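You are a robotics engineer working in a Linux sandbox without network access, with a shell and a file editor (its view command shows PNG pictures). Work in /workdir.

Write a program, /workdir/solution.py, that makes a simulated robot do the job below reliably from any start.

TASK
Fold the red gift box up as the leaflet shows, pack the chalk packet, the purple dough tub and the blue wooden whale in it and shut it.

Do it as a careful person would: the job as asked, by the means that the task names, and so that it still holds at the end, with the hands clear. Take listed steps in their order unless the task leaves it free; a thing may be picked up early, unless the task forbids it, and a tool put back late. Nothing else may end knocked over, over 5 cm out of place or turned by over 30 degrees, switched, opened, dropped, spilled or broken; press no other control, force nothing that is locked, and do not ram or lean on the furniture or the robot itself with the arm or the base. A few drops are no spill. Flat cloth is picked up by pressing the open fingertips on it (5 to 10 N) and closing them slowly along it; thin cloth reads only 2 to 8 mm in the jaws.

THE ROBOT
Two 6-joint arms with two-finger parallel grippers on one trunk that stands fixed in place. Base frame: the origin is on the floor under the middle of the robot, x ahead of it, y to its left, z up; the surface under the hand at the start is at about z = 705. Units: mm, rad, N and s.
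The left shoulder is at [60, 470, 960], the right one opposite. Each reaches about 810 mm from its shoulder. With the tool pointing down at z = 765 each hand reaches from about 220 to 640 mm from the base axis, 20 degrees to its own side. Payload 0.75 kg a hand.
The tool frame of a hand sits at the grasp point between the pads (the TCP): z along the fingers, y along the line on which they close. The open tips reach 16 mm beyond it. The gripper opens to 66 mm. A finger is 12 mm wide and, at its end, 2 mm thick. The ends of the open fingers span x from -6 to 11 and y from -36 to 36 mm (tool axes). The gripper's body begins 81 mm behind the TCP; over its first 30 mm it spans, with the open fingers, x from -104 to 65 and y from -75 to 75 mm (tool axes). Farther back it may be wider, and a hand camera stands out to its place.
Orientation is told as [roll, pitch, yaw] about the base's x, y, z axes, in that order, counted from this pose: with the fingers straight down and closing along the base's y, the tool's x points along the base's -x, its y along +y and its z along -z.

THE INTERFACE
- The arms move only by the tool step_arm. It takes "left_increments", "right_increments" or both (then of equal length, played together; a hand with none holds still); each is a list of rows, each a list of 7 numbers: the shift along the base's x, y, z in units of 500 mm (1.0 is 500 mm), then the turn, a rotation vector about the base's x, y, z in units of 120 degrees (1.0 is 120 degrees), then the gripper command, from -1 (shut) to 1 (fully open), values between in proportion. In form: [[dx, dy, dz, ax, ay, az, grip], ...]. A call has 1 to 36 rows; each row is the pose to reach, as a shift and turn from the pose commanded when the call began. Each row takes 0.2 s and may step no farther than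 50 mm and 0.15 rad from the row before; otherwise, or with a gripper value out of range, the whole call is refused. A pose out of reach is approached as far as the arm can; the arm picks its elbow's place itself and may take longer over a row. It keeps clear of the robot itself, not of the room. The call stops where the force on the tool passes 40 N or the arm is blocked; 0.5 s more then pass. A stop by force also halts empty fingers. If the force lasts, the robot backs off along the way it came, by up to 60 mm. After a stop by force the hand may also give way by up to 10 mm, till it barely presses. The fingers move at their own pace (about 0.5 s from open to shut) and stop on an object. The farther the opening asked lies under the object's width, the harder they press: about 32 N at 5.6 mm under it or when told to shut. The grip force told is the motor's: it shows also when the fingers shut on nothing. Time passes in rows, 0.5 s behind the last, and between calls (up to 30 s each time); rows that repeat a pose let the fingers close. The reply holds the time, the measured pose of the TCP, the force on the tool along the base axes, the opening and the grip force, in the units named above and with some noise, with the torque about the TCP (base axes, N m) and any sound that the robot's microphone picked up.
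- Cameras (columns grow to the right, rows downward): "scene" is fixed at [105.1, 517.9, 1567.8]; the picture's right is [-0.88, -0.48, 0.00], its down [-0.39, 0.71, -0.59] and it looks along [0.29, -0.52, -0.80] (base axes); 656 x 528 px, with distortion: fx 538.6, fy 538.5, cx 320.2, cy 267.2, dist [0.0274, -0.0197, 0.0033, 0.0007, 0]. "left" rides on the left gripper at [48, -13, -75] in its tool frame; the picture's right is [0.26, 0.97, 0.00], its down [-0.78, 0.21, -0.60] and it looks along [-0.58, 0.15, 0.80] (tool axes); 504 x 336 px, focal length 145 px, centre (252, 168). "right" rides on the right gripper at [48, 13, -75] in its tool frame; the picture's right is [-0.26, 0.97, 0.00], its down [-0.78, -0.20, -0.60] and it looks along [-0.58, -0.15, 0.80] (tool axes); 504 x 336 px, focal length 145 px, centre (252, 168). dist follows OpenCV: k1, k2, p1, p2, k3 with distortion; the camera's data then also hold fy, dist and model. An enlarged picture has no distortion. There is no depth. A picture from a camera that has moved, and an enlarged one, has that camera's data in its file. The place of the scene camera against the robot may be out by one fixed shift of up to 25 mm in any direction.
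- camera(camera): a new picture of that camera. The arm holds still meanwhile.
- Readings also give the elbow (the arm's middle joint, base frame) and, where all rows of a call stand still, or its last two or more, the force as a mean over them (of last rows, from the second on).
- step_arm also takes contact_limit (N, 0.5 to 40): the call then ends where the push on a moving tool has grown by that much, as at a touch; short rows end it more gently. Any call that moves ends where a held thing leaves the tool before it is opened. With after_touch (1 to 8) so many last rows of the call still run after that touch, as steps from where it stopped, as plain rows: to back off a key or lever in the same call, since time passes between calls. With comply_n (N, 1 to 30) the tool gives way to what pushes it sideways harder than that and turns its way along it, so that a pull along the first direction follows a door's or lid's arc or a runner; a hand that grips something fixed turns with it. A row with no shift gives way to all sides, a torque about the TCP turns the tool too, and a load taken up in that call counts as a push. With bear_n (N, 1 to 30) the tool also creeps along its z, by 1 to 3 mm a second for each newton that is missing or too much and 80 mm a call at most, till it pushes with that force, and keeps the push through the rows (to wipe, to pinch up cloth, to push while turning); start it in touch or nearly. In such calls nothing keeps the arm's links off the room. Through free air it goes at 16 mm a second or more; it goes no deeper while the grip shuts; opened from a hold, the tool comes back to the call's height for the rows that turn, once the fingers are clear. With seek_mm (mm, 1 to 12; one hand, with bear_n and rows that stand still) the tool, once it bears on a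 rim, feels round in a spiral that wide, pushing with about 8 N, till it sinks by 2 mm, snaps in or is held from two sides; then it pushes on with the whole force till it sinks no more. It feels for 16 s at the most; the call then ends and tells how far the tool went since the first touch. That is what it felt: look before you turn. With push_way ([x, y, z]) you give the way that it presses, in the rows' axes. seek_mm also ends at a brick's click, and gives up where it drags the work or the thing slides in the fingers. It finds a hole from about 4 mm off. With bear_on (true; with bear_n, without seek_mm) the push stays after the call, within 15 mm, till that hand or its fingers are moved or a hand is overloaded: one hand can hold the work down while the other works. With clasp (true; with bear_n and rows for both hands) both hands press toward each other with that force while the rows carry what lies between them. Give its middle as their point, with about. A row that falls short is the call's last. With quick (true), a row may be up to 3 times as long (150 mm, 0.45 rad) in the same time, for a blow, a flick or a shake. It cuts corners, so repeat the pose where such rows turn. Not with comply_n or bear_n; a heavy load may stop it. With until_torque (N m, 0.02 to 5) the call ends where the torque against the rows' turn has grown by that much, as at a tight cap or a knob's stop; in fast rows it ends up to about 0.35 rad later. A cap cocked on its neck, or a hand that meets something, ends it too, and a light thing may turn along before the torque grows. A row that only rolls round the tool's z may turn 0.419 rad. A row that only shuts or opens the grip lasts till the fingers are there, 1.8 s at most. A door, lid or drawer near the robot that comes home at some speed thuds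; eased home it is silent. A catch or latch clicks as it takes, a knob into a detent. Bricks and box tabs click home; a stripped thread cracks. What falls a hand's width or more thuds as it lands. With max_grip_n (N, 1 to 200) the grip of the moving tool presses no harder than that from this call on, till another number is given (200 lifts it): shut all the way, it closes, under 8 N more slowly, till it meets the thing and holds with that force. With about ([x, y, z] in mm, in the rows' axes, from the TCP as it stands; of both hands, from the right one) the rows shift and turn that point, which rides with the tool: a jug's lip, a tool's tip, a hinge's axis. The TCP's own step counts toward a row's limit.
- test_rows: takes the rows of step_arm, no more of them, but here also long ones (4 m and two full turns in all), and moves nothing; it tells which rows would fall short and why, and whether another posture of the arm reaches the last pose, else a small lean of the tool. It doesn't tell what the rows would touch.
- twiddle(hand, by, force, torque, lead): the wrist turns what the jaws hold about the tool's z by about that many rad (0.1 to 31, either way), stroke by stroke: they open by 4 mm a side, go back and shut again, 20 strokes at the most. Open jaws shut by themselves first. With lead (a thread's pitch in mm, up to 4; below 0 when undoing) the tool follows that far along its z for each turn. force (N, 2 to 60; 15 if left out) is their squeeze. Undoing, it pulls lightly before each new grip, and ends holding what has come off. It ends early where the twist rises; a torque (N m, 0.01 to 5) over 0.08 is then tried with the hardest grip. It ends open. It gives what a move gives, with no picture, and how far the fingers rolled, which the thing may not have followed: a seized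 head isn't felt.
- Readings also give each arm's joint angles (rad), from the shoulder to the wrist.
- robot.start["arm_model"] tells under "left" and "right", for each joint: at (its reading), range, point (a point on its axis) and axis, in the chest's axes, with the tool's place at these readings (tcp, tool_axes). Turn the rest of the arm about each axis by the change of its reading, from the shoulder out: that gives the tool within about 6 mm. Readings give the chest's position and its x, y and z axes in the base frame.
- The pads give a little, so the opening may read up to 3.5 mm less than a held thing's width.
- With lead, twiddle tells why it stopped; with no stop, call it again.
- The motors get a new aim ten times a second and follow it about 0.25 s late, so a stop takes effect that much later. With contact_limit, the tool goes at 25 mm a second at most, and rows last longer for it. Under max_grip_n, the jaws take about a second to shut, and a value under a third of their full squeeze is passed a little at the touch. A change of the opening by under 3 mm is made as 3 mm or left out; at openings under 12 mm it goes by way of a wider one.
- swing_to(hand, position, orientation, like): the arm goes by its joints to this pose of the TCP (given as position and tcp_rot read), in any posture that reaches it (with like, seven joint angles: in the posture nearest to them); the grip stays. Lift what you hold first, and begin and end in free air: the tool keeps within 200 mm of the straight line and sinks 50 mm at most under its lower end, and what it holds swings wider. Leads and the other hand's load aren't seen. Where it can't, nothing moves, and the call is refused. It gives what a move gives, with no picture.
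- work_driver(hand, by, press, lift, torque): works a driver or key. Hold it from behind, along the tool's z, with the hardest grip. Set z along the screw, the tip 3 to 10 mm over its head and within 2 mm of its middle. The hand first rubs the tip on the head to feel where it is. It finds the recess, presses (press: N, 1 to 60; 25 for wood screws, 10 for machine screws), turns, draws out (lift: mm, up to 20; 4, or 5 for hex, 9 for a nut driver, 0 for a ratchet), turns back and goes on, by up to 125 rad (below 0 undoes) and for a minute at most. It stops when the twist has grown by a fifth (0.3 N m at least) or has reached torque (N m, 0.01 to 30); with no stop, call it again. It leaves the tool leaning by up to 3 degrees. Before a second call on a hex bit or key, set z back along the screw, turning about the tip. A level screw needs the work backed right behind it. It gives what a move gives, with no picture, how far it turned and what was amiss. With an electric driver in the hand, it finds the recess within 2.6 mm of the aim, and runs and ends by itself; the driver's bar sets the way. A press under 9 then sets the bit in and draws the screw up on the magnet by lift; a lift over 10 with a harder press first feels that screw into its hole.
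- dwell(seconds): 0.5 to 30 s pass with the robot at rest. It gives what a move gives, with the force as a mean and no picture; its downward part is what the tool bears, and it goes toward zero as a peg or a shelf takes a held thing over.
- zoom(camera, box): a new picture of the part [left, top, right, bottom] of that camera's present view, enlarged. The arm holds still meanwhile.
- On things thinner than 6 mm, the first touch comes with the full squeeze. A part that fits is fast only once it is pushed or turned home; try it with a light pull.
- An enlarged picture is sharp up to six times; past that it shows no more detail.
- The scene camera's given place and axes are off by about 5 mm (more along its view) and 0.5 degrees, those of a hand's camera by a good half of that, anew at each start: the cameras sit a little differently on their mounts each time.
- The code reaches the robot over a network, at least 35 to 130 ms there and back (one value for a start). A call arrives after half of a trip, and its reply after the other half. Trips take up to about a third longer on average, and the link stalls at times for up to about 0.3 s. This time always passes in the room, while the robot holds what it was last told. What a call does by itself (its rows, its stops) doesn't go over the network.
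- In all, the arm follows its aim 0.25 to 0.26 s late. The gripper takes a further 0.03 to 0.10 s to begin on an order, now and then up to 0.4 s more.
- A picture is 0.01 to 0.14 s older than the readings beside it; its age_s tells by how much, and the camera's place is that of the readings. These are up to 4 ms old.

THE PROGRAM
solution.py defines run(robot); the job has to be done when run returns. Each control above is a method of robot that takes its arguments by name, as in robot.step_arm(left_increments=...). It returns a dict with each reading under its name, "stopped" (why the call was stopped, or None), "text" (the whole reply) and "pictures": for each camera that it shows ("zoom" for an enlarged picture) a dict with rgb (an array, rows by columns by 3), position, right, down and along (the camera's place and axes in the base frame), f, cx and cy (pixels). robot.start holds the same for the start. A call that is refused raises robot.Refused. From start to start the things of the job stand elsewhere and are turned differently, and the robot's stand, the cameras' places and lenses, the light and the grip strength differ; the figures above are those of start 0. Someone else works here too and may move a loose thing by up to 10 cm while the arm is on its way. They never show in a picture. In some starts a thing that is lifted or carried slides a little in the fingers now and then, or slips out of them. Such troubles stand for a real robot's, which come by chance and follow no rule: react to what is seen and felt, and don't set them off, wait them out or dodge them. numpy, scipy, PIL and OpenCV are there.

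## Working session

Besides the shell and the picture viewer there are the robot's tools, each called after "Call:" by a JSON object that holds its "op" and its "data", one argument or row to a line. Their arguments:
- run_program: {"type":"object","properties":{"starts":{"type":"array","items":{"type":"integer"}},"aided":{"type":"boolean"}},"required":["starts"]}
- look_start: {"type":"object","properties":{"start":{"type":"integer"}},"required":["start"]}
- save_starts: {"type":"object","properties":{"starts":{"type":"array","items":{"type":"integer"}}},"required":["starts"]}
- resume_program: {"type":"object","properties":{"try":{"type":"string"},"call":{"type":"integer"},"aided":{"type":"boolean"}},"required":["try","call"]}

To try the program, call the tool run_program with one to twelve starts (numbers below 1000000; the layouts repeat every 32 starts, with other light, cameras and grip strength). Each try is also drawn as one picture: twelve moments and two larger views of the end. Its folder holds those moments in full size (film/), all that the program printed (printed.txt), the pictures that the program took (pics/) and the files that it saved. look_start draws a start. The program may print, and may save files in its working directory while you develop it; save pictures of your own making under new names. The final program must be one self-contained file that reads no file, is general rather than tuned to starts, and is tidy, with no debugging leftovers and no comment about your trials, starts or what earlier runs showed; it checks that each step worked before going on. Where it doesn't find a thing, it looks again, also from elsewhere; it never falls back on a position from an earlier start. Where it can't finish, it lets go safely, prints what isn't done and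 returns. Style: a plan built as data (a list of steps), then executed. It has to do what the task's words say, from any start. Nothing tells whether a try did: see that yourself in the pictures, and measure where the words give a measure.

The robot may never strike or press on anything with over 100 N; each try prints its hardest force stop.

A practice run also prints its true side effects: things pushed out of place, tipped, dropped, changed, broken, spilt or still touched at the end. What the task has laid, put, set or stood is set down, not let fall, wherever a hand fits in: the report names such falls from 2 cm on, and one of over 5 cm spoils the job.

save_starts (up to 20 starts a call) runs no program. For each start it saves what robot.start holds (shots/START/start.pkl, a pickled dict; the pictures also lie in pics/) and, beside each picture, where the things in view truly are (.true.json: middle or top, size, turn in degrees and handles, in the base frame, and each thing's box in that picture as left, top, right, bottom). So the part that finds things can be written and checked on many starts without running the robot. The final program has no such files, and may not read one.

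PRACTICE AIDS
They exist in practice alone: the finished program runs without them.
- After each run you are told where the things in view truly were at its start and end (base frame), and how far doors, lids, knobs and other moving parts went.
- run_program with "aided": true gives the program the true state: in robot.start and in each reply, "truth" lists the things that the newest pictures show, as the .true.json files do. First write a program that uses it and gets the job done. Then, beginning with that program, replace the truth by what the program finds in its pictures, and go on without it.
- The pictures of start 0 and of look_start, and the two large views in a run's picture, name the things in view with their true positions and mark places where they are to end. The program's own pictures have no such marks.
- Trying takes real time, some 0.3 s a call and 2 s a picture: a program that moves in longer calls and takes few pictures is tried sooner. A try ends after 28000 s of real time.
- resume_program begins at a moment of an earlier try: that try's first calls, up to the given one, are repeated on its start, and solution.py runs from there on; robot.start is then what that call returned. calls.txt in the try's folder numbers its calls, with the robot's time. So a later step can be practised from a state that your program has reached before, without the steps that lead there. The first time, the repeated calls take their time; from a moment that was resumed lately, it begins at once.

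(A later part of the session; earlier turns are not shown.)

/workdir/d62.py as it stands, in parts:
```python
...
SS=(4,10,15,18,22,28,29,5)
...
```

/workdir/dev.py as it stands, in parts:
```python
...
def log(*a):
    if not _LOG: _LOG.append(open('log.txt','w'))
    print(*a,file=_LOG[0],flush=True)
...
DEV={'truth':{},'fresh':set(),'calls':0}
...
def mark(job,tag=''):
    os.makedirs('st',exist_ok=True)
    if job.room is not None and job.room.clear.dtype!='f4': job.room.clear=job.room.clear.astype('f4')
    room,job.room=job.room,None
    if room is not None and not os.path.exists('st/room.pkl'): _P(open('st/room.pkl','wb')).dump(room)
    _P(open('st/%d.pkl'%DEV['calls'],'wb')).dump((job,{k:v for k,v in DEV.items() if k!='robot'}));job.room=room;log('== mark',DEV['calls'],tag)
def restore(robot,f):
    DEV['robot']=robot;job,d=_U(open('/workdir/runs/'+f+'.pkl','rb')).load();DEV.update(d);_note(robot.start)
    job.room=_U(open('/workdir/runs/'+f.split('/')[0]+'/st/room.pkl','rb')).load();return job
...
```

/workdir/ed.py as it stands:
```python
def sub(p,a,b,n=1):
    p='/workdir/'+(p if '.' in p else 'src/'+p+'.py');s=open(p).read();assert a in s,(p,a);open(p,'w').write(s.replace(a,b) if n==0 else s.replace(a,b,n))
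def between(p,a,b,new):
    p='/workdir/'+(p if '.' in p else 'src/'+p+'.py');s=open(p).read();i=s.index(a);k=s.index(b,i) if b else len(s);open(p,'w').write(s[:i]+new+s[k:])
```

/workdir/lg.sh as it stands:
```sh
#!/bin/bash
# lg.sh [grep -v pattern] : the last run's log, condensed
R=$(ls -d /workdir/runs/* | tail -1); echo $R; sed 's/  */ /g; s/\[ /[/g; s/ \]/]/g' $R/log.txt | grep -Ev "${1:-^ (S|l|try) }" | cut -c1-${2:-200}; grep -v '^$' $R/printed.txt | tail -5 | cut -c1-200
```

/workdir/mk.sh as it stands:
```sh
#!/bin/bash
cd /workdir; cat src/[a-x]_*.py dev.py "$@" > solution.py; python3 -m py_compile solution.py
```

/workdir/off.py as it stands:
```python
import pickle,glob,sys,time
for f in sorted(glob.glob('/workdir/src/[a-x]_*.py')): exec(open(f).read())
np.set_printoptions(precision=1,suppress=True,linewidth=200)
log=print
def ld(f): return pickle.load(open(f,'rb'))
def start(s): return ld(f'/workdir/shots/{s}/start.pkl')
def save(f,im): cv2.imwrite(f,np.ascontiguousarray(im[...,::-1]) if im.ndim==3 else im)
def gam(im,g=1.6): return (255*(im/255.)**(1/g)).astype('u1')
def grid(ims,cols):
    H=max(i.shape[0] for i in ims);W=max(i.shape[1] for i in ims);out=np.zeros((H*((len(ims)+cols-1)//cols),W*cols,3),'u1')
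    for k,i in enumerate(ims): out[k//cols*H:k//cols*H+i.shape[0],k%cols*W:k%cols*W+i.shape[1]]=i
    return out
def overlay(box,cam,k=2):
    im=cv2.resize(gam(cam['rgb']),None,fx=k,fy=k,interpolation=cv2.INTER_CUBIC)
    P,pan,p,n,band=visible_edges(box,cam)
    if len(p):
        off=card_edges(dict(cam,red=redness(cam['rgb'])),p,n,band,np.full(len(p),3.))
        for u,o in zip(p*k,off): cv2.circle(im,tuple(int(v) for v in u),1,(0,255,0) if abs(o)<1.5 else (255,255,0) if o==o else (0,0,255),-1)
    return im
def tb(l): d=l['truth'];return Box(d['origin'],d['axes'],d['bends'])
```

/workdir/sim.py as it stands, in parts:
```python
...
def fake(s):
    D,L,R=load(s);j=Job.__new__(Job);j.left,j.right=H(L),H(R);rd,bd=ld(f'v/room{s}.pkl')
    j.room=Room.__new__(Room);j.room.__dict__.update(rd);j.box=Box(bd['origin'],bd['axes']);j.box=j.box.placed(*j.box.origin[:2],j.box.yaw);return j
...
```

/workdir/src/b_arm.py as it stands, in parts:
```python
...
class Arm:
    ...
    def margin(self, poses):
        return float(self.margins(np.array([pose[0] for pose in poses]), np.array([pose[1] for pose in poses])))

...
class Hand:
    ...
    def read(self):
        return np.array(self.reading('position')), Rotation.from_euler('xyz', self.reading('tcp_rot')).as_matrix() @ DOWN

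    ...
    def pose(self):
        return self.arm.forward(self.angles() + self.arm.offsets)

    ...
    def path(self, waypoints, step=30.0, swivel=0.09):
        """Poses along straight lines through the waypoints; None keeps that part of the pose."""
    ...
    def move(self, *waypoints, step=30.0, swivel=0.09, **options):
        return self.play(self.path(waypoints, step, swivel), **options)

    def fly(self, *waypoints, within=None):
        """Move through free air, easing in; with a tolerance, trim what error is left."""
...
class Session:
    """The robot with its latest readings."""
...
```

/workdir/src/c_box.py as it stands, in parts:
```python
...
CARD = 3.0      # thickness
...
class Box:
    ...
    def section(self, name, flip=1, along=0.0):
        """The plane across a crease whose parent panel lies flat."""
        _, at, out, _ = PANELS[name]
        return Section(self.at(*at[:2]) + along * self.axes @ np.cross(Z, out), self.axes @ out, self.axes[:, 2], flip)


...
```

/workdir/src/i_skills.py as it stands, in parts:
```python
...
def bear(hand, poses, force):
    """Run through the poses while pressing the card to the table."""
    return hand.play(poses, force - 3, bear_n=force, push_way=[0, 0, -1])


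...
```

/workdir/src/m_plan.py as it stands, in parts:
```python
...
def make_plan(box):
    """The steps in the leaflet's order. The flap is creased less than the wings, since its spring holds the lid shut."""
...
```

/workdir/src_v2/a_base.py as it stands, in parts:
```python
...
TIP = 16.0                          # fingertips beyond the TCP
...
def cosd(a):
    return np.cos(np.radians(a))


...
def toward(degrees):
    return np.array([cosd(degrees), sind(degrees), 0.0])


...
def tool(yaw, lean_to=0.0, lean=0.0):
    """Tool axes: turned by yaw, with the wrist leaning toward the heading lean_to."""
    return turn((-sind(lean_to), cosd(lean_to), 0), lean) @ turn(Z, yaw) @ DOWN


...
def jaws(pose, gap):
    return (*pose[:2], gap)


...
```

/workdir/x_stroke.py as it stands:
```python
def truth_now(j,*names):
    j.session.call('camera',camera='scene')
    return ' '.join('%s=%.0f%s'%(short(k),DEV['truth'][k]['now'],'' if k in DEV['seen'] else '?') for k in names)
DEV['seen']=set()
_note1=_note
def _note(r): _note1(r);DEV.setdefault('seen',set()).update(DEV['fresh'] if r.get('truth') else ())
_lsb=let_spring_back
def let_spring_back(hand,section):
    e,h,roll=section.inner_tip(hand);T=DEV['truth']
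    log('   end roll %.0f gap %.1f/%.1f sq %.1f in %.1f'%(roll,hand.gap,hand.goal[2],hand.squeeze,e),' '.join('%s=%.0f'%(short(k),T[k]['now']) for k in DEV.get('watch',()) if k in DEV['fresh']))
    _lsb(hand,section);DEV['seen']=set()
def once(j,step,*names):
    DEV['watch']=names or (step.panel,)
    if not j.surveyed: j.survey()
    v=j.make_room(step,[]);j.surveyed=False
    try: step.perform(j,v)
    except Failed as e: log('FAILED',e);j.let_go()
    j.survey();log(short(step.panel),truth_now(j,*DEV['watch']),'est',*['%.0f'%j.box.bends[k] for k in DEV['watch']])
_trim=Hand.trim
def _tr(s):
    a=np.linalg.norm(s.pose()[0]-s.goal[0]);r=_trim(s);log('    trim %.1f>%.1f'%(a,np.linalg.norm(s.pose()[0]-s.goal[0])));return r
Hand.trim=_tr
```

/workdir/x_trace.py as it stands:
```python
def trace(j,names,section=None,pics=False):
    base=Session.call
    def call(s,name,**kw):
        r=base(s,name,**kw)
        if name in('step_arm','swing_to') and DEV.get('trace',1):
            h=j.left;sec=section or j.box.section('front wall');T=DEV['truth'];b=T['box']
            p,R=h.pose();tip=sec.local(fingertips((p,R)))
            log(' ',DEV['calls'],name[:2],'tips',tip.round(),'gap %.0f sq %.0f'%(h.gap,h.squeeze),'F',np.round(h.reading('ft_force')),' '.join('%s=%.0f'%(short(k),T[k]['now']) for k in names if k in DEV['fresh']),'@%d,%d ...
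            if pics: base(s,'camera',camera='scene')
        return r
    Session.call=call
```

```bash
cd /workdir; cat d62.py | head -30; ls v/room*.pkl; cat > t.py <<'E'
from sim import *
j=fake(SS[0]);R=j.right.arm;print(R.upper,R.fore,R.hand,R.limits.round(2))
for lean in (0,25,40,55,62):
    row=[]
    for d in range(450,830,20):
        p=np.array([60,-470,708])+d*toward(60);ax=tool(60,240,lean)
        row.append((d,round(R.margin([(p-TIP*ax[:,2],ax)]),2)))
    print(lean,max(d for d,m in row if m>0.12))
E
python3 t.py
```

```text
from off import *
SS=(4,10,15,18,22,28,29,5)
def load(s):
    D=ld(f'runs/062_start{s}/D.pkl');A=[]
    for d in D['arms']: a=Arm.__new__(Arm);a.__dict__.update(d);A.append(a)
    return D,*A
if __name__=='__main__':
    ims=[]
    for s in (10,15,28):
        D,L,R=load(s);ims+=[gam(p['rgb'],1.2) for p in(D['room'][0],D['room'][1],D['survey'],D['tray'])]
        print(D['survey']['rgb'].shape,D['survey']['f'],D['tray']['f'])
    save('v/m.png',grid(ims,4))
v/room10.pkl
v/room15.pkl
v/room18.pkl
v/room22.pkl
v/room28.pkl
v/room29.pkl
v/room4.pkl
v/room5.pkl
305.8771812345602 300.02968186497816 199.82902692051525 [[-3.   3. ]
 [-1.6  1.4]
 [-0.2  2.9]
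 [-3.   3. ]
 [-1.8  2.2]
 [-3.   3. ]]
0 550
25 630
40 670Traceback (most recent call last):
  File "/workdir/t.py", line 8, in <module>
    print(lean,max(d for d,m in row if m>0.12))
               ~~~^^^^^^^^^^^^^^^^^^^^^^^^^^^^
ValueError: max() iterable argument is empty
```

```bash
cd /workdir; cat > r.py <<'E'
def run(robot):
    j=restore(robot,'088_start27/st/400')
    plan=make_plan(DEV['box0']);N='front wall','wall top','inner wall','left side','right side','left front ear','right front ear'
    base=Session.call
    def call(s,name,**kw):
        if name=='dwell' and kw['seconds']==30:
            for k in range(5): base(s,name,**kw)
        return base(s,name,**kw)
    Session.call=call
    once(j,plan[8],*N);mark(j,'held')
    for k in range(3):
        base(j.session,'dwell',seconds=30);log(truth_now(j,*N))
E
./mk.sh x_stroke.py r.py
```

```text
(no output)
```

Call:
{"op": "resume_program", "data": {
  "try": "088_start27",
  "call": 400,
  "aided": true
}}

```text
start 27: the program ran to its end; ended at 995 s after 29 calls; force stops 1, the hardest at 40 N; side effects: none; picture: runs/092_start27/film.png
truly, at the start (base frame, mm): red gift box middle [463.0, 394.0, 706.0], turned -179.0 degrees; chalk packet middle [521.0, -107.0, 720.0], turned -94.0 degrees; red gift box inside top [463.0, 393.0, 708.0], turned -179.0 degrees; purple dough tub middle [435.0, -104.0, 725.0], turned -99.0 degrees; blue wooden whale middle [355.0, -77.0, 720.0], turned -107.0 degrees; red gift box right back ear middle [349.0, 290.0, 706.0], turned to 0.0 degrees (shut 90.0, open 0.0); red gift box right lid wing middle [361.0, 190.0, 706.0], turned to 0.0 degrees (shut 90.0, open 0.0); red gift box back wall middle [465.0, 292.0, 706.0],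 turned to -0.0 degrees (shut 90.0, open 0.0); red gift box lid middle [467.0, 195.0, 706.0], turned to 0.0 degrees (shut 90.0, open 0.0); red gift box right side middle [346.0, 392.0, 706.0], turned to 0.0 degrees (shut 90.0, open 0.0); tray of presents middle [436.0, -94.0, 712.0], turned -99.0 degrees; red gift box lid flap middle [469.0, 103.0, 706.0], turned to 0.0 degrees (shut 90.0, open 0.0); red gift box left lid wing middle [574.0, 194.0, 706.0], turned to 0.0 degrees (shut 90.0, open 0.0); red gift box left back ear middle [582.0, 295.0, 706.0], turned to 0.0 degrees (shut 90.0, open 0.0); red gift box left side middle [581.0, 397.0, 706.0], turned to 0.0 degrees (shut 90.0, open 0.0); red gift box right front ear middle [344.0, 494.0, 706.0], turned to -0.0 degrees (shut 90.0, open 0.0)
truly, at the end (base frame, mm): red gift box middle [379.0, 311.0, 706.0], turned 177.0 degrees; chalk packet middle [520.0, -108.0, 720.0], turned -92.0 degrees; red gift box inside top [379.0, 310.0, 708.0], turned 177.0 degrees; purple dough tub middle [434.0, -107.0, 725.0], turned -97.0 degrees; blue wooden whale middle [353.0, -81.0, 720.0], turned -106.0 degrees; red gift box right back ear middle [305.0, 236.0, 737.0], turned to 76.6 degrees (shut 90.0, open 0.0); red gift box left back ear middle [445.0, 226.0, 738.0], turned to 72.4 degrees (shut 90.0, open 0.0); red gift box inner wall middle [384.0, 403.0, 773.0], turned to 29.2 degrees (shut 90.0, open 0.0); red gift box right side middle [283.0, 317.0, 732.0], turned to 79.2 degrees (shut 90.0, open 0.0); red gift box back wall middle [373.0, 209.0, 707.0], turned to 0.0 degrees (shut 90.0, open 0.0); red gift box left side middle [476.0, 306.0, 731.0], turned to 76.5 degrees (shut 90.0, open 0.0); red gift box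 wall top middle [385.0, 419.0, 750.0], turned to 46.5 degrees (shut 90.0, open 0.0); red gift box right front ear middle [315.0, 394.0, 737.0], turned to 79.1 degrees (shut 90.0, open 0.0); red gift box left front ear middle [453.0, 387.0, 738.0], turned to 77.1 degrees (shut 90.0, open 0.0); red gift box lid middle [367.0, 113.0, 707.0], turned to -0.0 degrees (shut 90.0, open 0.0); red gift box front wall middle [384.0, 404.0, 727.0], turned to 52.0 degrees (shut 90.0, open 0.0)
truly, parts that move: red gift box right back ear turns from 90 (shut) to 0 (open) degrees: 0 at the start, 0 to 77.1 on the way, 76.6 at the end; red gift box right lid wing turns from 90 (shut) to 0 (open) degrees: 0 at the start, 0 to 0.1 on the way, 0.1 at the end; red gift box back wall turns from 90 (shut) to 0 (open) degrees: -0 at the start, -0.4 to -0 on the way, 0 at the end; red gift box lid turns from 90 (shut) to 0 (open) degrees: 0 at the start, 0 to 0.1 on the way, -0 at the end; red gift box right side turns from 90 (shut) to 0 (open) degrees: 0 at the start, 0 to 81.3 on the way, 79.2 at the end; red gift box lid flap turns from 90 (shut) to 0 (open) degrees: 0 at the start, 0 to 0 on the way, 0 at the end; red gift box left lid wing turns from 90 (shut) to 0 (open) degrees: 0 at the start, 0 to 0.2 on the way, 0.2 at the end; red gift box left back ear turns from 90 (shut) to 0 (open) degrees: 0 at the start, 0 to 72.9 on the way, 72.4 at the end
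```

```bash
cd /workdir; ./lg.sh zzz
```

```text
/workdir/runs/092_start27
 try 1 ease 2.6 39.0 92.0
 l 404 0.99 388,327/176 [8 5 0] iw=16/30 
 trim 2.0>2.4
 trim 2.4>1.7
 trim 1.7>0.8
 end roll 37 gap 37.5/37.2 sq 0.0 in -16.1 fw=93 iw=29 ls=76 rs=79 lfe=109 rfe=104
 S 422 0.97 387,315/176 [9 4 1] fw=49/52 iw=10/29 lfe=71/77 
fw fw=52 wt=46 iw=29 ls=76 rs=79 lfe=77 rfe=79 est 49 68 10 74 80 71 78
== mark 423 held
fw=52 wt=46 iw=29 ls=76 rs=79 lfe=77 rfe=79
fw=52 wt=46 iw=29 ls=76 rs=79 lfe=77 rfe=79
fw=52 wt=46 iw=29 ls=76 rs=79 lfe=77 rfe=79
```

```bash
cd /workdir; cat > r.py <<'E'
def run(robot):
    j=restore(robot,'090_start27/st/432');hand=j.left;flip=1
    N='front wall','wall top','inner wall','left front ear','right front ear','left side','right side','back wall'
    sec=j.box.section('front wall', flip)
    def outer(e,h,roll,gap): return sec.pose(e,h,roll,gap,1)
    hand.fly(sec.pose(25,110,10,46),sec.pose(20,92,10,46),within=1.5)
    trace(j,N,sec)
    for at in [(9,84,10,46),(-8,76,10,46),(-20,67,10,46),(-30,62,10,46),(-42,58,10,46),(-54,56,6,46)]:
        hand.move(sec.pose(*at),step=3,swivel=0.05,max_grip_n=200)
    mark(j,'up')
    hand.move(outer(-8,54,-4,46),step=3,swivel=0.04)
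    bear(hand,hand.path([outer(-8,54,-4,46),outer(-8,54,-16,46),(None,)],swivel=0.04),6)
    bear(hand,hand.path([outer(-8,54,5,46)],swivel=0.05),6)
    bear(hand,hand.path([outer(-8,54,30,44)],swivel=0.05),6)
    mark(j,'over')
E
./mk.sh x_trace.py r.py
```

```text
(no output)
```

Call:
{"op": "resume_program", "data": {
  "try": "090_start27",
  "call": 432,
  "aided": true
}}

```text
start 27: the program ran to its end; ended at 827 s after 15 calls; force stops 0; side effects: gift box inner is still touched; picture: runs/093_start27/film.png
truly, at the start (base frame, mm): red gift box middle [463.0, 394.0, 706.0], turned -179.0 degrees; chalk packet middle [521.0, -107.0, 720.0], turned -94.0 degrees; red gift box inside top [463.0, 393.0, 708.0], turned -179.0 degrees; purple dough tub middle [435.0, -104.0, 725.0], turned -99.0 degrees; blue wooden whale middle [355.0, -77.0, 720.0], turned -107.0 degrees; red gift box right back ear middle [349.0, 290.0, 706.0], turned to 0.0 degrees (shut 90.0, open 0.0); red gift box right lid wing middle [361.0, 190.0, 706.0], turned to 0.0 degrees (shut 90.0, open 0.0); red gift box back wall middle [465.0, 292.0, 706.0], turned to -0.0 degrees (shut 90.0, open 0.0); red gift box lid middle [467.0, 195.0, 706.0], turned to 0.0 degrees (shut 90.0, open 0.0); red gift box right side middle [346.0, 392.0, 706.0], turned to 0.0 degrees (shut 90.0, open 0.0); tray of presents middle [436.0, -94.0, 712.0], turned -99.0 degrees; red gift box lid flap middle [469.0, 103.0, 706.0], turned to 0.0 degrees (shut 90.0, open 0.0); red gift box left lid wing middle [574.0, 194.0, 706.0], turned to 0.0 degrees (shut 90.0, open 0.0); red gift box left back ear middle [582.0, 295.0, 706.0], turned to 0.0 degrees (shut 90.0, open 0.0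); red gift box left side middle [581.0, 397.0, 706.0], turned to 0.0 degrees (shut 90.0, open 0.0); red gift box right front ear middle [344.0, 494.0, 706.0], turned to -0.0 degrees (shut 90.0, open 0.0)
truly, at the end (base frame, mm): red gift box middle [408.0, 338.0, 707.0], turned 176.0 degrees; chalk packet middle [520.0, -108.0, 720.0], turned -92.0 degrees; red gift box inside top [408.0, 336.0, 708.0], turned 176.0 degrees; purple dough tub middle [434.0, -107.0, 725.0], turned -97.0 degrees; blue wooden whale middle [353.0, -81.0, 720.0], turned -106.0 degrees; red gift box inner wall middle [413.0, 416.0, 763.0], turned to 39.9 degrees (shut 90.0, open 0.0); red gift box wall top middle [415.0, 441.0, 752.0], turned to 64.5 degrees (shut 90.0, open 0.0); red gift box front wall middle [414.0, 429.0, 728.0], turned to 55.6 degrees (shut 90.0, open 0.0); red gift box left front ear middle [480.0, 411.0, 736.0], turned to 82.5 degrees (shut 90.0, open 0.0); red gift box right front ear middle [346.0, 419.0, 736.0], turned to 83.0 degrees (shut 90.0, open 0.0); red gift box left side middle [504.0, 332.0, 732.0], turned to 81.2 degrees (shut 90.0, open 0.0); red gift box right side middle [313.0, 344.0, 732.0], turned to 81.0 degrees (shut 90.0, open 0.0); red gift box left back ear middle [472.0, 252.0, 736.0], turned to 72.5 degrees (shut 90.0, open 0.0); red gift box right back ear middle [336.0, 263.0, 736.0], turned to 76.6 degrees (shut 90.0, open 0.0); red gift box back wall middle [402.0, 236.0, 707.0], turned to -0.1 degrees (shut 90.0, open 0.0); left birch drawer middle [431.0, 244.0, 591.0], slid to 0.0 (shut 0.0, open 304.0)
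truly, parts that move: red gift box right back ear turns from 90 (shut) to 0 (open) degrees: 0 at the start, 0 to 76.6 on the way, 76.6 at the end; red gift box right lid wing turns from 90 (shut) to 0 (open) degrees: 0 at the start, 0 to 0 on the way, 0 at the end; red gift box back wall turns from 90 (shut) to 0 (open) degrees: -0 at the start, -0.1 to -0 on the way, -0.1 at the end; red gift box lid turns from 90 (shut) to 0 (open) degrees: 0 at the start, 0 to 0.1 on the way, 0.1 at the end; red gift box right side turns from 90 (shut) to 0 (open) degrees: 0 at the start, 0 to 81 on the way, 81 at the end; red gift box lid flap turns from 90 (shut) to 0 (open) degrees: 0 at the start, 0 to 0 on the way, 0 at the end; red gift box left lid wing turns from 90 (shut) to 0 (open) degrees: 0 at the start, 0 to 0 on the way, 0 at the end; red gift box left back ear turns from 90 (shut) to 0 (open) degrees: 0 at the start, 0 to 72.5 on the way, 72.5 at the end
```

```bash
cd /workdir; ./lg.sh zzz
```

```text
/workdir/runs/093_start27
 438 st tips [33. 90.] gap 46 sq 0 F [-1. -0. 1.] fw=51 iw=28 lfe=81 rfe=79 ls=82 rs=79 bw=-0 @406,341,707 t0
 439 st tips [15. 85.] gap 46 sq 0 F [-1. 1. -0.] fw=51 iw=33 lfe=81 rfe=79 ls=82 rs=79 bw=0 @408,338,706 t0
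 440 st tips [3. 76.] gap 46 sq 0 F [-2. 0. 1.] fw=52 iw=34 lfe=81 rfe=79 ls=82 rs=79 bw=-0 @408,339,707 t0
 441 st tips [-8. 71.] gap 46 sq 0 F [-2. 1. 1.] fw=52 iw=34 lfe=81 rfe=79 ls=82 rs=79 bw=-0 @408,339,707 t0
 442 st tips [-19. 67.] gap 46 sq 0 F [-2. 0. 1.] fw=52 iw=34 lfe=81 rfe=79 ls=82 rs=79 bw=-0 @408,339,706 t0
 443 st tips [-29. 62.] gap 46 sq 1 F [1. -0. 5.] fw=55 iw=36 lfe=81 rfe=80 ls=81 rs=79 bw=-0 @407,338,706 t0
== mark 443 up
 444 st tips [-32. 65.] gap 46 sq 0 F [-4. 0. 14.] fw=58 iw=38 lfe=82 rfe=85 ls=81 rs=79 bw=-0 @408,338,706 t0
 445 st tips [-30. 69.] gap 46 sq 0 F [1. 0. 8.] fw=56 iw=40 lfe=82 rfe=84 ls=81 rs=80 bw=-0 @408,338,706 t0
 446 st tips [-31. 61.] gap 46 sq 0 F [-2. 1. 4.] fw=56 iw=40 lfe=82 rfe=83 ls=81 rs=80 bw=-0 @408,338,707 t0
 447 st tips [-26. 51.] gap 44 sq 1 F [-4. 1. 6.] fw=56 iw=40 lfe=82 rfe=83 ls=81 rs=81 bw=-0 @408,338,707 t0
== mark 447 over
```

```bash
cd /workdir; cat > r.py <<'E'
def run(robot):
    j=restore(robot,'090_start27/st/432');hand=j.left;flip=1
    N='front wall','wall top','inner wall','left front ear','right front ear','left side','right side'
    sec=j.box.section('front wall', flip)
    def outer(e,h,roll,gap): return sec.pose(e,h,roll,gap,1)
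    G=39
    hand.fly(sec.pose(28,110,20,G),sec.pose(22,88,20,G),within=1.5)
    trace(j,N,sec)
    for at in [(11,82,20,G),(1,72,20,G),(-7,63,20,G),(-14,56,20,G)]:
        hand.move(sec.pose(*at),step=3,swivel=0.05,max_grip_n=200)
    for at in [(-26,53,20,G),(-38,52,20,G),(-50,52,20,G)]:
        bear(hand,hand.path([sec.pose(*at),(None,)],step=2),5)
    mark(j,'up')
    bear(hand,hand.path([sec.pose(-50,53,6,G),(None,)],swivel=0.04),5)
    bear(hand,hand.path([outer(-11,56,-16,G),(None,)],swivel=0.04),5)
    bear(hand,hand.path([outer(-11,56,5,G)],swivel=0.05),5)
    bear(hand,hand.path([outer(-11,56,30,G)],swivel=0.05),5)
    mark(j,'over')
E
./mk.sh x_trace.py r.py
```

```text
(no output)
```

Call:
{"op": "resume_program", "data": {
  "try": "090_start27",
  "call": 432,
  "aided": true
}}

```text
start 27: the program ran to its end; ended at 831 s after 16 calls; force stops 0; side effects: gift box inner is still touched; picture: runs/094_start27/film.png
truly, at the start (base frame, mm): red gift box middle [463.0, 394.0, 706.0], turned -179.0 degrees; chalk packet middle [521.0, -107.0, 720.0], turned -94.0 degrees; red gift box inside top [463.0, 393.0, 708.0], turned -179.0 degrees; purple dough tub middle [435.0, -104.0, 725.0], turned -99.0 degrees; blue wooden whale middle [355.0, -77.0, 720.0], turned -107.0 degrees; red gift box right back ear middle [349.0, 290.0, 706.0], turned to 0.0 degrees (shut 90.0, open 0.0); red gift box right lid wing middle [361.0, 190.0, 706.0], turned to 0.0 degrees (shut 90.0, open 0.0); red gift box back wall middle [465.0, 292.0, 706.0], turned to -0.0 degrees (shut 90.0, open 0.0); red gift box lid middle [467.0, 195.0, 706.0], turned to 0.0 degrees (shut 90.0, open 0.0); red gift box right side middle [346.0, 392.0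, 706.0], turned to 0.0 degrees (shut 90.0, open 0.0); tray of presents middle [436.0, -94.0, 712.0], turned -99.0 degrees; red gift box lid flap middle [469.0, 103.0, 706.0], turned to 0.0 degrees (shut 90.0, open 0.0); red gift box left lid wing middle [574.0, 194.0, 706.0], turned to 0.0 degrees (shut 90.0, open 0.0); red gift box left back ear middle [582.0, 295.0, 706.0], turned to 0.0 degrees (shut 90.0, open 0.0); red gift box left side middle [581.0, 397.0, 706.0], turned to 0.0 degrees (shut 90.0, open 0.0); red gift box right front ear middle [344.0, 494.0, 706.0], turned to -0.0 degrees (shut 90.0, open 0.0)
truly, at the end (base frame, mm): red gift box middle [405.0, 338.0, 706.0], turned 177.0 degrees; chalk packet middle [520.0, -108.0, 720.0], turned -92.0 degrees; red gift box inside top [405.0, 336.0, 708.0], turned 177.0 degrees; purple dough tub middle [434.0, -107.0, 725.0], turned -97.0 degrees; blue wooden whale middle [353.0, -81.0, 720.0], turned -106.0 degrees; red gift box inner wall middle [408.0, 401.0, 757.0], turned to 40.7 degrees (shut 90.0, open 0.0); red gift box wall top middle [410.0, 429.0, 757.0], turned to 73.6 degrees (shut 90.0, open 0.0); red gift box front wall middle [410.0, 423.0, 731.0], turned to 70.0 degrees (shut 90.0, open 0.0); red gift box left front ear middle [471.0, 409.0, 732.0], turned to 88.3 degrees (shut 90.0, open 0.0); red gift box right front ear middle [347.0, 415.0, 732.0], turned to 88.3 degrees (shut 90.0, open 0.0); red gift box left side middle [497.0, 333.0, 732.0], turned to 89.6 degrees (shut 90.0, open 0.0); red gift box right side middle [314.0, 343.0, 732.0], turned to 89.6 degrees (shut 90.0, open 0.0); red gift box left back ear middle [465.0, 253.0, 732.0], turned to 72.4 degrees (shut 90.0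, open 0.0); red gift box right back ear middle [337.0, 262.0, 732.0], turned to 76.6 degrees (shut 90.0, open 0.0); red gift box back wall middle [400.0, 236.0, 706.0], turned to 0.0 degrees (shut 90.0, open 0.0); left birch drawer middle [431.0, 244.0, 591.0], slid to 0.0 (shut 0.0, open 304.0)
truly, parts that move: red gift box right back ear turns from 90 (shut) to 0 (open) degrees: 0 at the start, 0 to 76.6 on the way, 76.6 at the end; red gift box right lid wing turns from 90 (shut) to 0 (open) degrees: 0 at the start, 0 to 0 on the way, 0 at the end; red gift box back wall turns from 90 (shut) to 0 (open) degrees: -0 at the start, -0.1 to -0 on the way, 0 at the end; red gift box lid turns from 90 (shut) to 0 (open) degrees: 0 at the start, 0 to 0 on the way, -0 at the end; red gift box right side turns from 90 (shut) to 0 (open) degrees: 0 at the start, 0 to 89.8 on the way, 89.6 at the end; red gift box lid flap turns from 90 (shut) to 0 (open) degrees: 0 at the start, 0 to 0 on the way, 0 at the end; red gift box left lid wing turns from 90 (shut) to 0 (open) degrees: 0 at the start, 0 to 0 on the way, 0 at the end; red gift box left back ear turns from 90 (shut) to 0 (open) degrees: 0 at the start, 0 to 72.5 on the way, 72.4 at the end
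```

```bash
cd /workdir; ./lg.sh zzz
```

```text
/workdir/runs/094_start27
 438 st tips [28. 94.] gap 39 sq 0 F [-2. 0. 2.] fw=51 iw=28 lfe=81 rfe=79 ls=82 rs=79 @406,341,707 t0
 439 st tips [19. 84.] gap 39 sq 0 F [-2. 1. 1.] fw=51 iw=33 lfe=81 rfe=79 ls=82 rs=79 @406,341,707 t0
 440 st tips [10. 75.] gap 39 sq 0 F [-2. 1. 3.] fw=54 iw=37 lfe=81 rfe=80 ls=81 rs=79 @406,340,706 t0
 441 st tips [1. 72.] gap 39 sq 0 F [-4. -0. 10.] fw=61 iw=41 lfe=87 rfe=90 ls=81 rs=80 @407,340,706 t0
 442 st tips [-9. 68.] gap 39 sq 0 F [-1. 2. 4.] fw=70 iw=41 lfe=100 rfe=104 ls=82 rs=82 @407,340,706 t0
 443 st tips [-20. 63.] gap 39 sq 0 F [-0. 1. 4.] fw=79 iw=40 lfe=111 rfe=113 ls=85 rs=85 @406,339,706 t0
 444 st tips [-31. 57.] gap 39 sq 0 F [-2. 2. 3.] fw=85 iw=40 lfe=113 rfe=89 ls=89 rs=87 @405,338,706 t0
== mark 444 up
 445 st tips [-33. 51.] gap 39 sq 0 F [-1. -1. 9.] fw=73 iw=42 lfe=89 rfe=89 ls=90 rs=90 @404,338,706 t0
 446 st tips [-32. 59.] gap 39 sq 0 F [-1. -1. 8.] fw=73 iw=42 lfe=89 rfe=89 ls=90 rs=90 @404,338,706 t0
 447 st tips [-31. 52.] gap 39 sq 0 F [-2. -1. 4.] fw=72 iw=41 lfe=88 rfe=88 ls=89 rs=89 @406,338,706 t0
 448 st tips [-28. 44.] gap 39 sq 1 F [-3. 2. 3.] fw=70 iw=41 lfe=88 rfe=88 ls=90 rs=90 @405,338,706 t0
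== mark 448 over
```

```bash
cd /workdir; cat > x_roll.py <<'E'
def inner_wall_point(wall, over, far=40):
    return (np.array([0, CARD / 2]) + 51.1 * toward(wall)[:2] + 6.8 * toward(wall + min(85, 0.62 * over))[:2]
            + far * toward(wall + over)[:2] + CARD / 2 * toward(wall + over - 90)[:2])
def roll_test(j,flip=1):
    hand=j.left
    N='front wall','wall top','inner wall','left front ear','right front ear','left side','right side'
    sec=j.box.section('front wall', flip);b=j.box.bends
    wall,over=b['front wall'],b['wall top']+b['inner wall']
    first=inner_wall_point(wall,over);out=toward(wall+over-90)[:2]
    log(wall,over,first)
    hand.fly(sec.pose(*(first+12*out+(0,25)),-12,66),sec.pose(*(first+12*out),-12,66),within=1.5)
    trace(j,N,sec)
    hand.move(*[sec.pose(*inner_wall_point(wall,o),-12,66) for o in np.linspace(over,max(over,160-wall),4)],step=3,max_grip_n=200)
    for at in [(70,106),(82,108)]:
        bear(hand,hand.path([sec.pose(*inner_wall_point(*at),-12,66),(None,)],step=2),5)
    for over,far,roll in [(104,40,-18),(115,40,-12),(130,40,-8),(145,41,-4),(158,43,-2),(168,45,0)]:
        e,h=inner_wall_point(90,over,far)
        hand.move(sec.pose(e,h,roll,-e/cosd(roll)),step=2,swivel=0.05,contact_limit=18)
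    mark(j,'under')
    hand.move(jaws(sec.pose(-8.5,7,0,10),0),(None,),(None,))
    mark(j,'squeezed')
    return sec
E
cat > r.py <<'E'
def run(robot):
    j=restore(robot,'090_start27/st/432');roll_test(j)
E
./mk.sh x_trace.py x_roll.py r.py
```

```text
(no output)
```

Call:
{"op": "resume_program", "data": {
  "try": "090_start27",
  "call": 432,
  "aided": true
}}

```text
start 27: the program ran to its end; ended at 830 s after 15 calls; force stops 0; side effects: gift box front is still touched; gift box inner is still touched; picture: runs/095_start27/film.png
truly, at the start (base frame, mm): red gift box middle [463.0, 394.0, 706.0], turned -179.0 degrees; chalk packet middle [521.0, -107.0, 720.0], turned -94.0 degrees; red gift box inside top [463.0, 393.0, 708.0], turned -179.0 degrees; purple dough tub middle [435.0, -104.0, 725.0], turned -99.0 degrees; blue wooden whale middle [355.0, -77.0, 720.0], turned -107.0 degrees; red gift box right back ear middle [349.0, 290.0, 706.0], turned to 0.0 degrees (shut 90.0, open 0.0); red gift box right lid wing middle [361.0, 190.0, 706.0], turned to 0.0 degrees (shut 90.0, open 0.0); red gift box back wall middle [465.0, 292.0, 706.0], turned to -0.0 degrees (shut 90.0, open 0.0); red gift box lid middle [467.0, 195.0, 706.0], turned to 0.0 degrees (shut 90.0, open 0.0); red gift box right side middle [346.0, 392.0, 706.0], turned to 0.0 degrees (shut 90.0, open 0.0); tray of presents middle [436.0, -94.0, 712.0], turned -99.0 degrees; red gift box lid flap middle [469.0, 103.0, 706.0], turned to 0.0 degrees (shut 90.0, open 0.0); red gift box left lid wing middle [574.0, 194.0, 706.0], turned to 0.0 degrees (shut 90.0, open 0.0); red gift box left back ear middle [582.0, 295.0, 706.0], turned to 0.0 degrees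 (shut 90.0, open 0.0); red gift box left side middle [581.0, 397.0, 706.0], turned to 0.0 degrees (shut 90.0, open 0.0); red gift box right front ear middle [344.0, 494.0, 706.0], turned to -0.0 degrees (shut 90.0, open 0.0)
truly, at the end (base frame, mm): red gift box middle [407.0, 336.0, 706.0], turned 177.0 degrees; chalk packet middle [520.0, -108.0, 720.0], turned -92.0 degrees; red gift box inside top [407.0, 334.0, 708.0], turned 177.0 degrees; purple dough tub middle [434.0, -107.0, 725.0], turned -97.0 degrees; blue wooden whale middle [353.0, -81.0, 720.0], turned -106.0 degrees; red gift box inner wall middle [411.0, 398.0, 734.0], turned to 67.5 degrees (shut 90.0, open 0.0); red gift box front wall middle [411.0, 413.0, 732.0], turned to 88.8 degrees (shut 90.0, open 0.0); red gift box wall top middle [411.0, 410.0, 757.0], turned to 93.4 degrees (shut 90.0, open 0.0); red gift box left front ear middle [473.0, 406.0, 732.0], turned to 89.5 degrees (shut 90.0, open 0.0); red gift box right front ear middle [349.0, 413.0, 732.0], turned to 89.5 degrees (shut 90.0, open 0.0); red gift box left side middle [498.0, 331.0, 732.0], turned to 89.9 degrees (shut 90.0, open 0.0); red gift box right side middle [316.0, 341.0, 732.0], turned to 90.0 degrees (shut 90.0, open 0.0); red gift box left back ear middle [466.0, 251.0, 732.0], turned to 72.4 degrees (shut 90.0, open 0.0); red gift box right back ear middle [339.0, 260.0, 732.0], turned to 76.6 degrees (shut 90.0, open 0.0); red gift box back wall middle [401.0, 234.0, 706.0], turned to 0.0 degrees (shut 90.0, open 0.0); left birch drawer middle [431.0, 244.0, 591.0], slid to 0.0 (shut 0.0, open 304.0)
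truly, parts that move: red gift box right back ear turns from 90 (shut) to 0 (open) degrees: 0 at the start, 0 to 76.6 on the way, 76.6 at the end; red gift box right lid wing turns from 90 (shut) to 0 (open) degrees: 0 at the start, 0 to 0 on the way, 0 at the end; red gift box back wall turns from 90 (shut) to 0 (open) degrees: -0 at the start, -0.1 to -0 on the way, 0 at the end; red gift box lid turns from 90 (shut) to 0 (open) degrees: 0 at the start, 0 to 0 on the way, -0 at the end; red gift box right side turns from 90 (shut) to 0 (open) degrees: 0 at the start, 0 to 90 on the way, 90 at the end; red gift box lid flap turns from 90 (shut) to 0 (open) degrees: 0 at the start, 0 to 0 on the way, 0 at the end; red gift box left lid wing turns from 90 (shut) to 0 (open) degrees: 0 at the start, 0 to 0 on the way, 0 at the end; red gift box left back ear turns from 90 (shut) to 0 (open) degrees: 0 at the start, 0 to 72.5 on the way, 72.4 at the end
```

```bash
cd /workdir; ./lg.sh zzz
```

```text
/workdir/runs/095_start27
47.91963850568888 73.40856397207715 [14.3 81.2]
 438 st tips [25. 62.] gap 66 sq 0 F [1. 0. 2.] fw=52 iw=37 lfe=81 rfe=79 ls=81 rs=79 @406,341,707 t0
 439 st tips [5. 53.] gap 66 sq 0 F [0. 0. 4.] fw=70 iw=39 lfe=102 rfe=106 ls=82 rs=82 @406,341,706 t0
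 440 st tips [-6. 47.] gap 66 sq 0 F [0. 1. 6.] fw=81 iw=39 lfe=117 rfe=121 ls=87 rs=88 @406,341,706 t0
 441 st tips [-21. 44.] gap 48 sq 2 F [-0. 1. 4.] fw=79 iw=41 lfe=105 rfe=88 ls=89 rs=88 @407,333,706 t0
 442 st tips [-23. 38.] gap 45 sq 1 F [0. 0. 2.] fw=81 iw=45 lfe=89 rfe=89 ls=89 rs=89 @406,332,706 t0
 443 st tips [-21. 31.] gap 37 sq 3 F [-3. 1. 4.] fw=84 iw=64 lfe=89 rfe=89 ls=90 rs=90 @407,334,706 t0
 444 st tips [-19. 24.] gap 33 sq 0 F [-2. -0. 4.] fw=87 iw=57 lfe=89 rfe=89 ls=89 rs=90 @407,335,707 t0
 call 445 step_arm row 4 the held thing left the tool; C=M 
 445 st tips [-14. 19.] gap 26 sq 2 F [0. 1. 2.] fw=89 iw=59 lfe=90 rfe=90 ls=90 rs=90 @407,337,706 t0
 446 st tips [-13. 19.] gap 21 sq 19 F [2. -3. 13.] fw=89 iw=64 lfe=90 rfe=90 ls=90 rs=90 @407,336,706 t0
== mark 446 under
 447 st tips [-13. 19.] gap 20 sq 30 F [-0. -5. 17.] fw=89 iw=68 lfe=90 rfe=90 ls=90 rs=90 @407,336,706 t0
== mark 447 squeezed
```

```bash
cd /workdir; python3 - <<'E'
from ed import sub
s=open('x_roll.py').read()
s=s[:s.index("    for over,far,roll in")]+'''    for over,far,roll in [(104,40,-18),(115,40,-12),(130,41,-6),(143,43,0),(153,44,4)]:
        e,h=inner_wall_point(90,over,far)
        hand.move(sec.pose(e,h,roll,-e/cosd(roll)),step=2,swivel=0.05,contact_limit=18)
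    mark(j,'under')
    for h,gap in [(14,22),(17,16),(21,12),(25,12)]:
        hand.move(jaws(sec.pose(-gap+2,h,8,gap),max(0,gap-12)),(None,),step=2)
    hand.move(jaws(sec.pose(-8.5,25,0,10),0),(None,),step=2,swivel=0.05)
    mark(j,'squeezed')
    hand.move(jaws(sec.pose(-8.5,25,-4,10),0),(None,),(None,),max_grip_n=14)
    bear(hand,[hand.goal]*12,28)
    log('clicks',j.session.clicks)
    return sec
'''
open('x_roll.py','w').write(s)
E
./mk.sh x_trace.py x_roll.py r.py
```

```text
(no output)
```

Call:
{"op": "resume_program", "data": {
  "try": "090_start27",
  "call": 432,
  "aided": true
}}

```text
start 27: the program ran to its end; ended at 838 s after 20 calls; force stops 0; side effects: gift box is still touched; gift box front is still touched; gift box inner is still touched; picture: runs/096_start27/film.png
truly, at the start (base frame, mm): red gift box middle [463.0, 394.0, 706.0], turned -179.0 degrees; chalk packet middle [521.0, -107.0, 720.0], turned -94.0 degrees; red gift box inside top [463.0, 393.0, 708.0], turned -179.0 degrees; purple dough tub middle [435.0, -104.0, 725.0], turned -99.0 degrees; blue wooden whale middle [355.0, -77.0, 720.0], turned -107.0 degrees; red gift box right back ear middle [349.0, 290.0, 706.0], turned to 0.0 degrees (shut 90.0, open 0.0); red gift box right lid wing middle [361.0, 190.0, 706.0], turned to 0.0 degrees (shut 90.0, open 0.0); red gift box back wall middle [465.0, 292.0, 706.0], turned to -0.0 degrees (shut 90.0, open 0.0); red gift box lid middle [467.0, 195.0, 706.0], turned to 0.0 degrees (shut 90.0, open 0.0); red gift box right side middle [346.0, 392.0, 706.0], turned to 0.0 degrees (shut 90.0, open 0.0); tray of presents middle [436.0, -94.0, 712.0], turned -99.0 degrees; red gift box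 lid flap middle [469.0, 103.0, 706.0], turned to 0.0 degrees (shut 90.0, open 0.0); red gift box left lid wing middle [574.0, 194.0, 706.0], turned to 0.0 degrees (shut 90.0, open 0.0); red gift box left back ear middle [582.0, 295.0, 706.0], turned to 0.0 degrees (shut 90.0, open 0.0); red gift box left side middle [581.0, 397.0, 706.0], turned to 0.0 degrees (shut 90.0, open 0.0); red gift box right front ear middle [344.0, 494.0, 706.0], turned to -0.0 degrees (shut 90.0, open 0.0)
truly, at the end (base frame, mm): red gift box middle [401.0, 338.0, 707.0], turned 177.0 degrees; chalk packet middle [520.0, -108.0, 720.0], turned -92.0 degrees; red gift box inside top [401.0, 337.0, 709.0], turned 177.0 degrees; purple dough tub middle [434.0, -107.0, 725.0], turned -97.0 degrees; blue wooden whale middle [353.0, -81.0, 720.0], turned -106.0 degrees; red gift box front wall middle [404.0, 415.0, 732.0], turned to 89.6 degrees (shut 90.0, open 0.0); red gift box inner wall middle [404.0, 409.0, 733.0], turned to 98.7 degrees (shut 90.0, open 0.0); red gift box wall top middle [404.0, 412.0, 758.0], turned to 81.8 degrees (shut 90.0, open 0.0); red gift box left front ear middle [466.0, 409.0, 733.0], turned to 89.6 degrees (shut 90.0, open 0.0); red gift box right front ear middle [341.0, 415.0, 733.0], turned to 89.6 degrees (shut 90.0, open 0.0); red gift box left side middle [493.0, 335.0, 733.0], turned to 88.8 degrees (shut 90.0, open 0.0); red gift box right side middle [309.0, 343.0, 733.0], turned to 88.8 degrees (shut 90.0, open 0.0); red gift box left back ear middle [462.0, 254.0, 734.0], turned to 72.2 degrees (shut 90.0, open 0.0); red gift box right back ear middle [333.0, 262.0, 734.0], turned to 76.3 degrees (shut 90.0, open 0.0); red gift box back wall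 middle [396.0, 236.0, 708.0], turned to -0.5 degrees (shut 90.0, open 0.0); left birch drawer middle [431.0, 244.0, 591.0], slid to 0.0 (shut 0.0, open 304.0)
truly, parts that move: red gift box right back ear turns from 90 (shut) to 0 (open) degrees: 0 at the start, 0 to 76.6 on the way, 76.3 at the end; red gift box right lid wing turns from 90 (shut) to 0 (open) degrees: 0 at the start, 0 to 0 on the way, 0 at the end; red gift box back wall turns from 90 (shut) to 0 (open) degrees: -0 at the start, -1.2 to 2.1 on the way, -0.5 at the end; red gift box lid turns from 90 (shut) to 0 (open) degrees: 0 at the start, -0.2 to 0.1 on the way, -0.2 at the end; red gift box right side turns from 90 (shut) to 0 (open) degrees: 0 at the start, 0 to 89.9 on the way, 88.8 at the end; red gift box lid flap turns from 90 (shut) to 0 (open) degrees: 0 at the start, 0 to 0 on the way, 0 at the end; red gift box left lid wing turns from 90 (shut) to 0 (open) degrees: 0 at the start, 0 to 0 on the way, 0 at the end; red gift box left back ear turns from 90 (shut) to 0 (open) degrees: 0 at the start, 0 to 72.5 on the way, 72.2 at the end
```

```bash
cd /workdir; ./lg.sh zzz
```

```text
/workdir/runs/096_start27
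47.91963850568888 73.40856397207715 [14.3 81.2]
 437 st tips [24. 60.] gap 66 sq 0 F [0. 0. 6.] fw=52 iw=38 lfe=81 rfe=80 ls=81 rs=79 @407,340,706 t0
 438 st tips [5. 54.] gap 66 sq 0 F [1. 1. 3.] fw=70 iw=38 lfe=102 rfe=106 ls=82 rs=81 @407,340,706 t0
 439 st tips [-6. 47.] gap 66 sq 0 F [-0. 1. 4.] fw=81 iw=39 lfe=117 rfe=121 ls=87 rs=87 @407,340,706 t0
 440 st tips [-21. 44.] gap 48 sq 2 F [-1. 2. 3.] fw=81 iw=40 lfe=108 rfe=89 ls=88 rs=88 @407,335,706 t0
 441 st tips [-22. 38.] gap 45 sq 0 F [-0. 1. 4.] fw=82 iw=45 lfe=89 rfe=89 ls=88 rs=88 @406,333,706 t0
 call 442 step_arm row 4 the held thing left the tool; C=M 
 442 st tips [-22. 31.] gap 39 sq 2 F [0. 0. 2.] fw=84 iw=57 lfe=89 rfe=89 ls=90 rs=90 @407,334,706 t0
 call 443 step_arm row 4 the held thing left the tool; C=M 
 443 st tips [-22. 30.] gap 37 sq 0 F [1. -1. 3.] fw=87 iw=53 lfe=89 rfe=89 ls=89 rs=90 @406,331,706 t0
 444 st tips [-18. 25.] gap 34 sq 1 F [2. -0. 3.] fw=88 iw=52 lfe=90 rfe=90 ls=89 rs=89 @405,336,706 t0
 445 st tips [-14. 22.] gap 27 sq 1 F [-2. 0. 5.] fw=89 iw=57 lfe=90 rfe=90 ls=90 rs=90 @406,336,706 t0
== mark 445 under
 446 st tips [-15. 24.] gap 20 sq 31 F [-4. -0. 8.] fw=90 iw=73 lfe=90 rfe=90 ls=89 rs=90 @408,334,707 t0
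 447 st tips [-9. 24.] gap 13 sq 18 F [3. 0. 0.] fw=90 iw=105 lfe=90 rfe=90 ls=88 rs=90 @406,336,707 t0
 448 st tips [-6. 25.] gap 9 sq 32 F [2. -1. 1.] fw=90 iw=108 lfe=90 rfe=90 ls=88 rs=89 @405,338,707 t1
 449 st tips [-5. 29.] gap 9 sq 33 F [1. -1. -1.] fw=90 iw=109 lfe=90 rfe=90 ls=88 rs=88 @404,339,709 t2
 450 st tips [-4. 26.] gap 8 sq 32 F [2. 0. -3.] fw=90 iw=115 lfe=90 rfe=90 ls=88 rs=88 @403,339,710 t0
== mark 450 squeezed
 451 st tips [-3. 26.] gap 8 sq 15 F [2. -0. -0.] fw=90 iw=115 lfe=90 rfe=90 ls=88 rs=88 @404,339,714 t4
 call 452 step_arm None ['heard: click, click']
 452 st tips [-5. 2.] gap 9 sq 12 F [-7. 1. 32.] fw=90 iw=99 lfe=90 rfe=90 ls=89 rs=89 @401,338,707 t0
clicks 2
```

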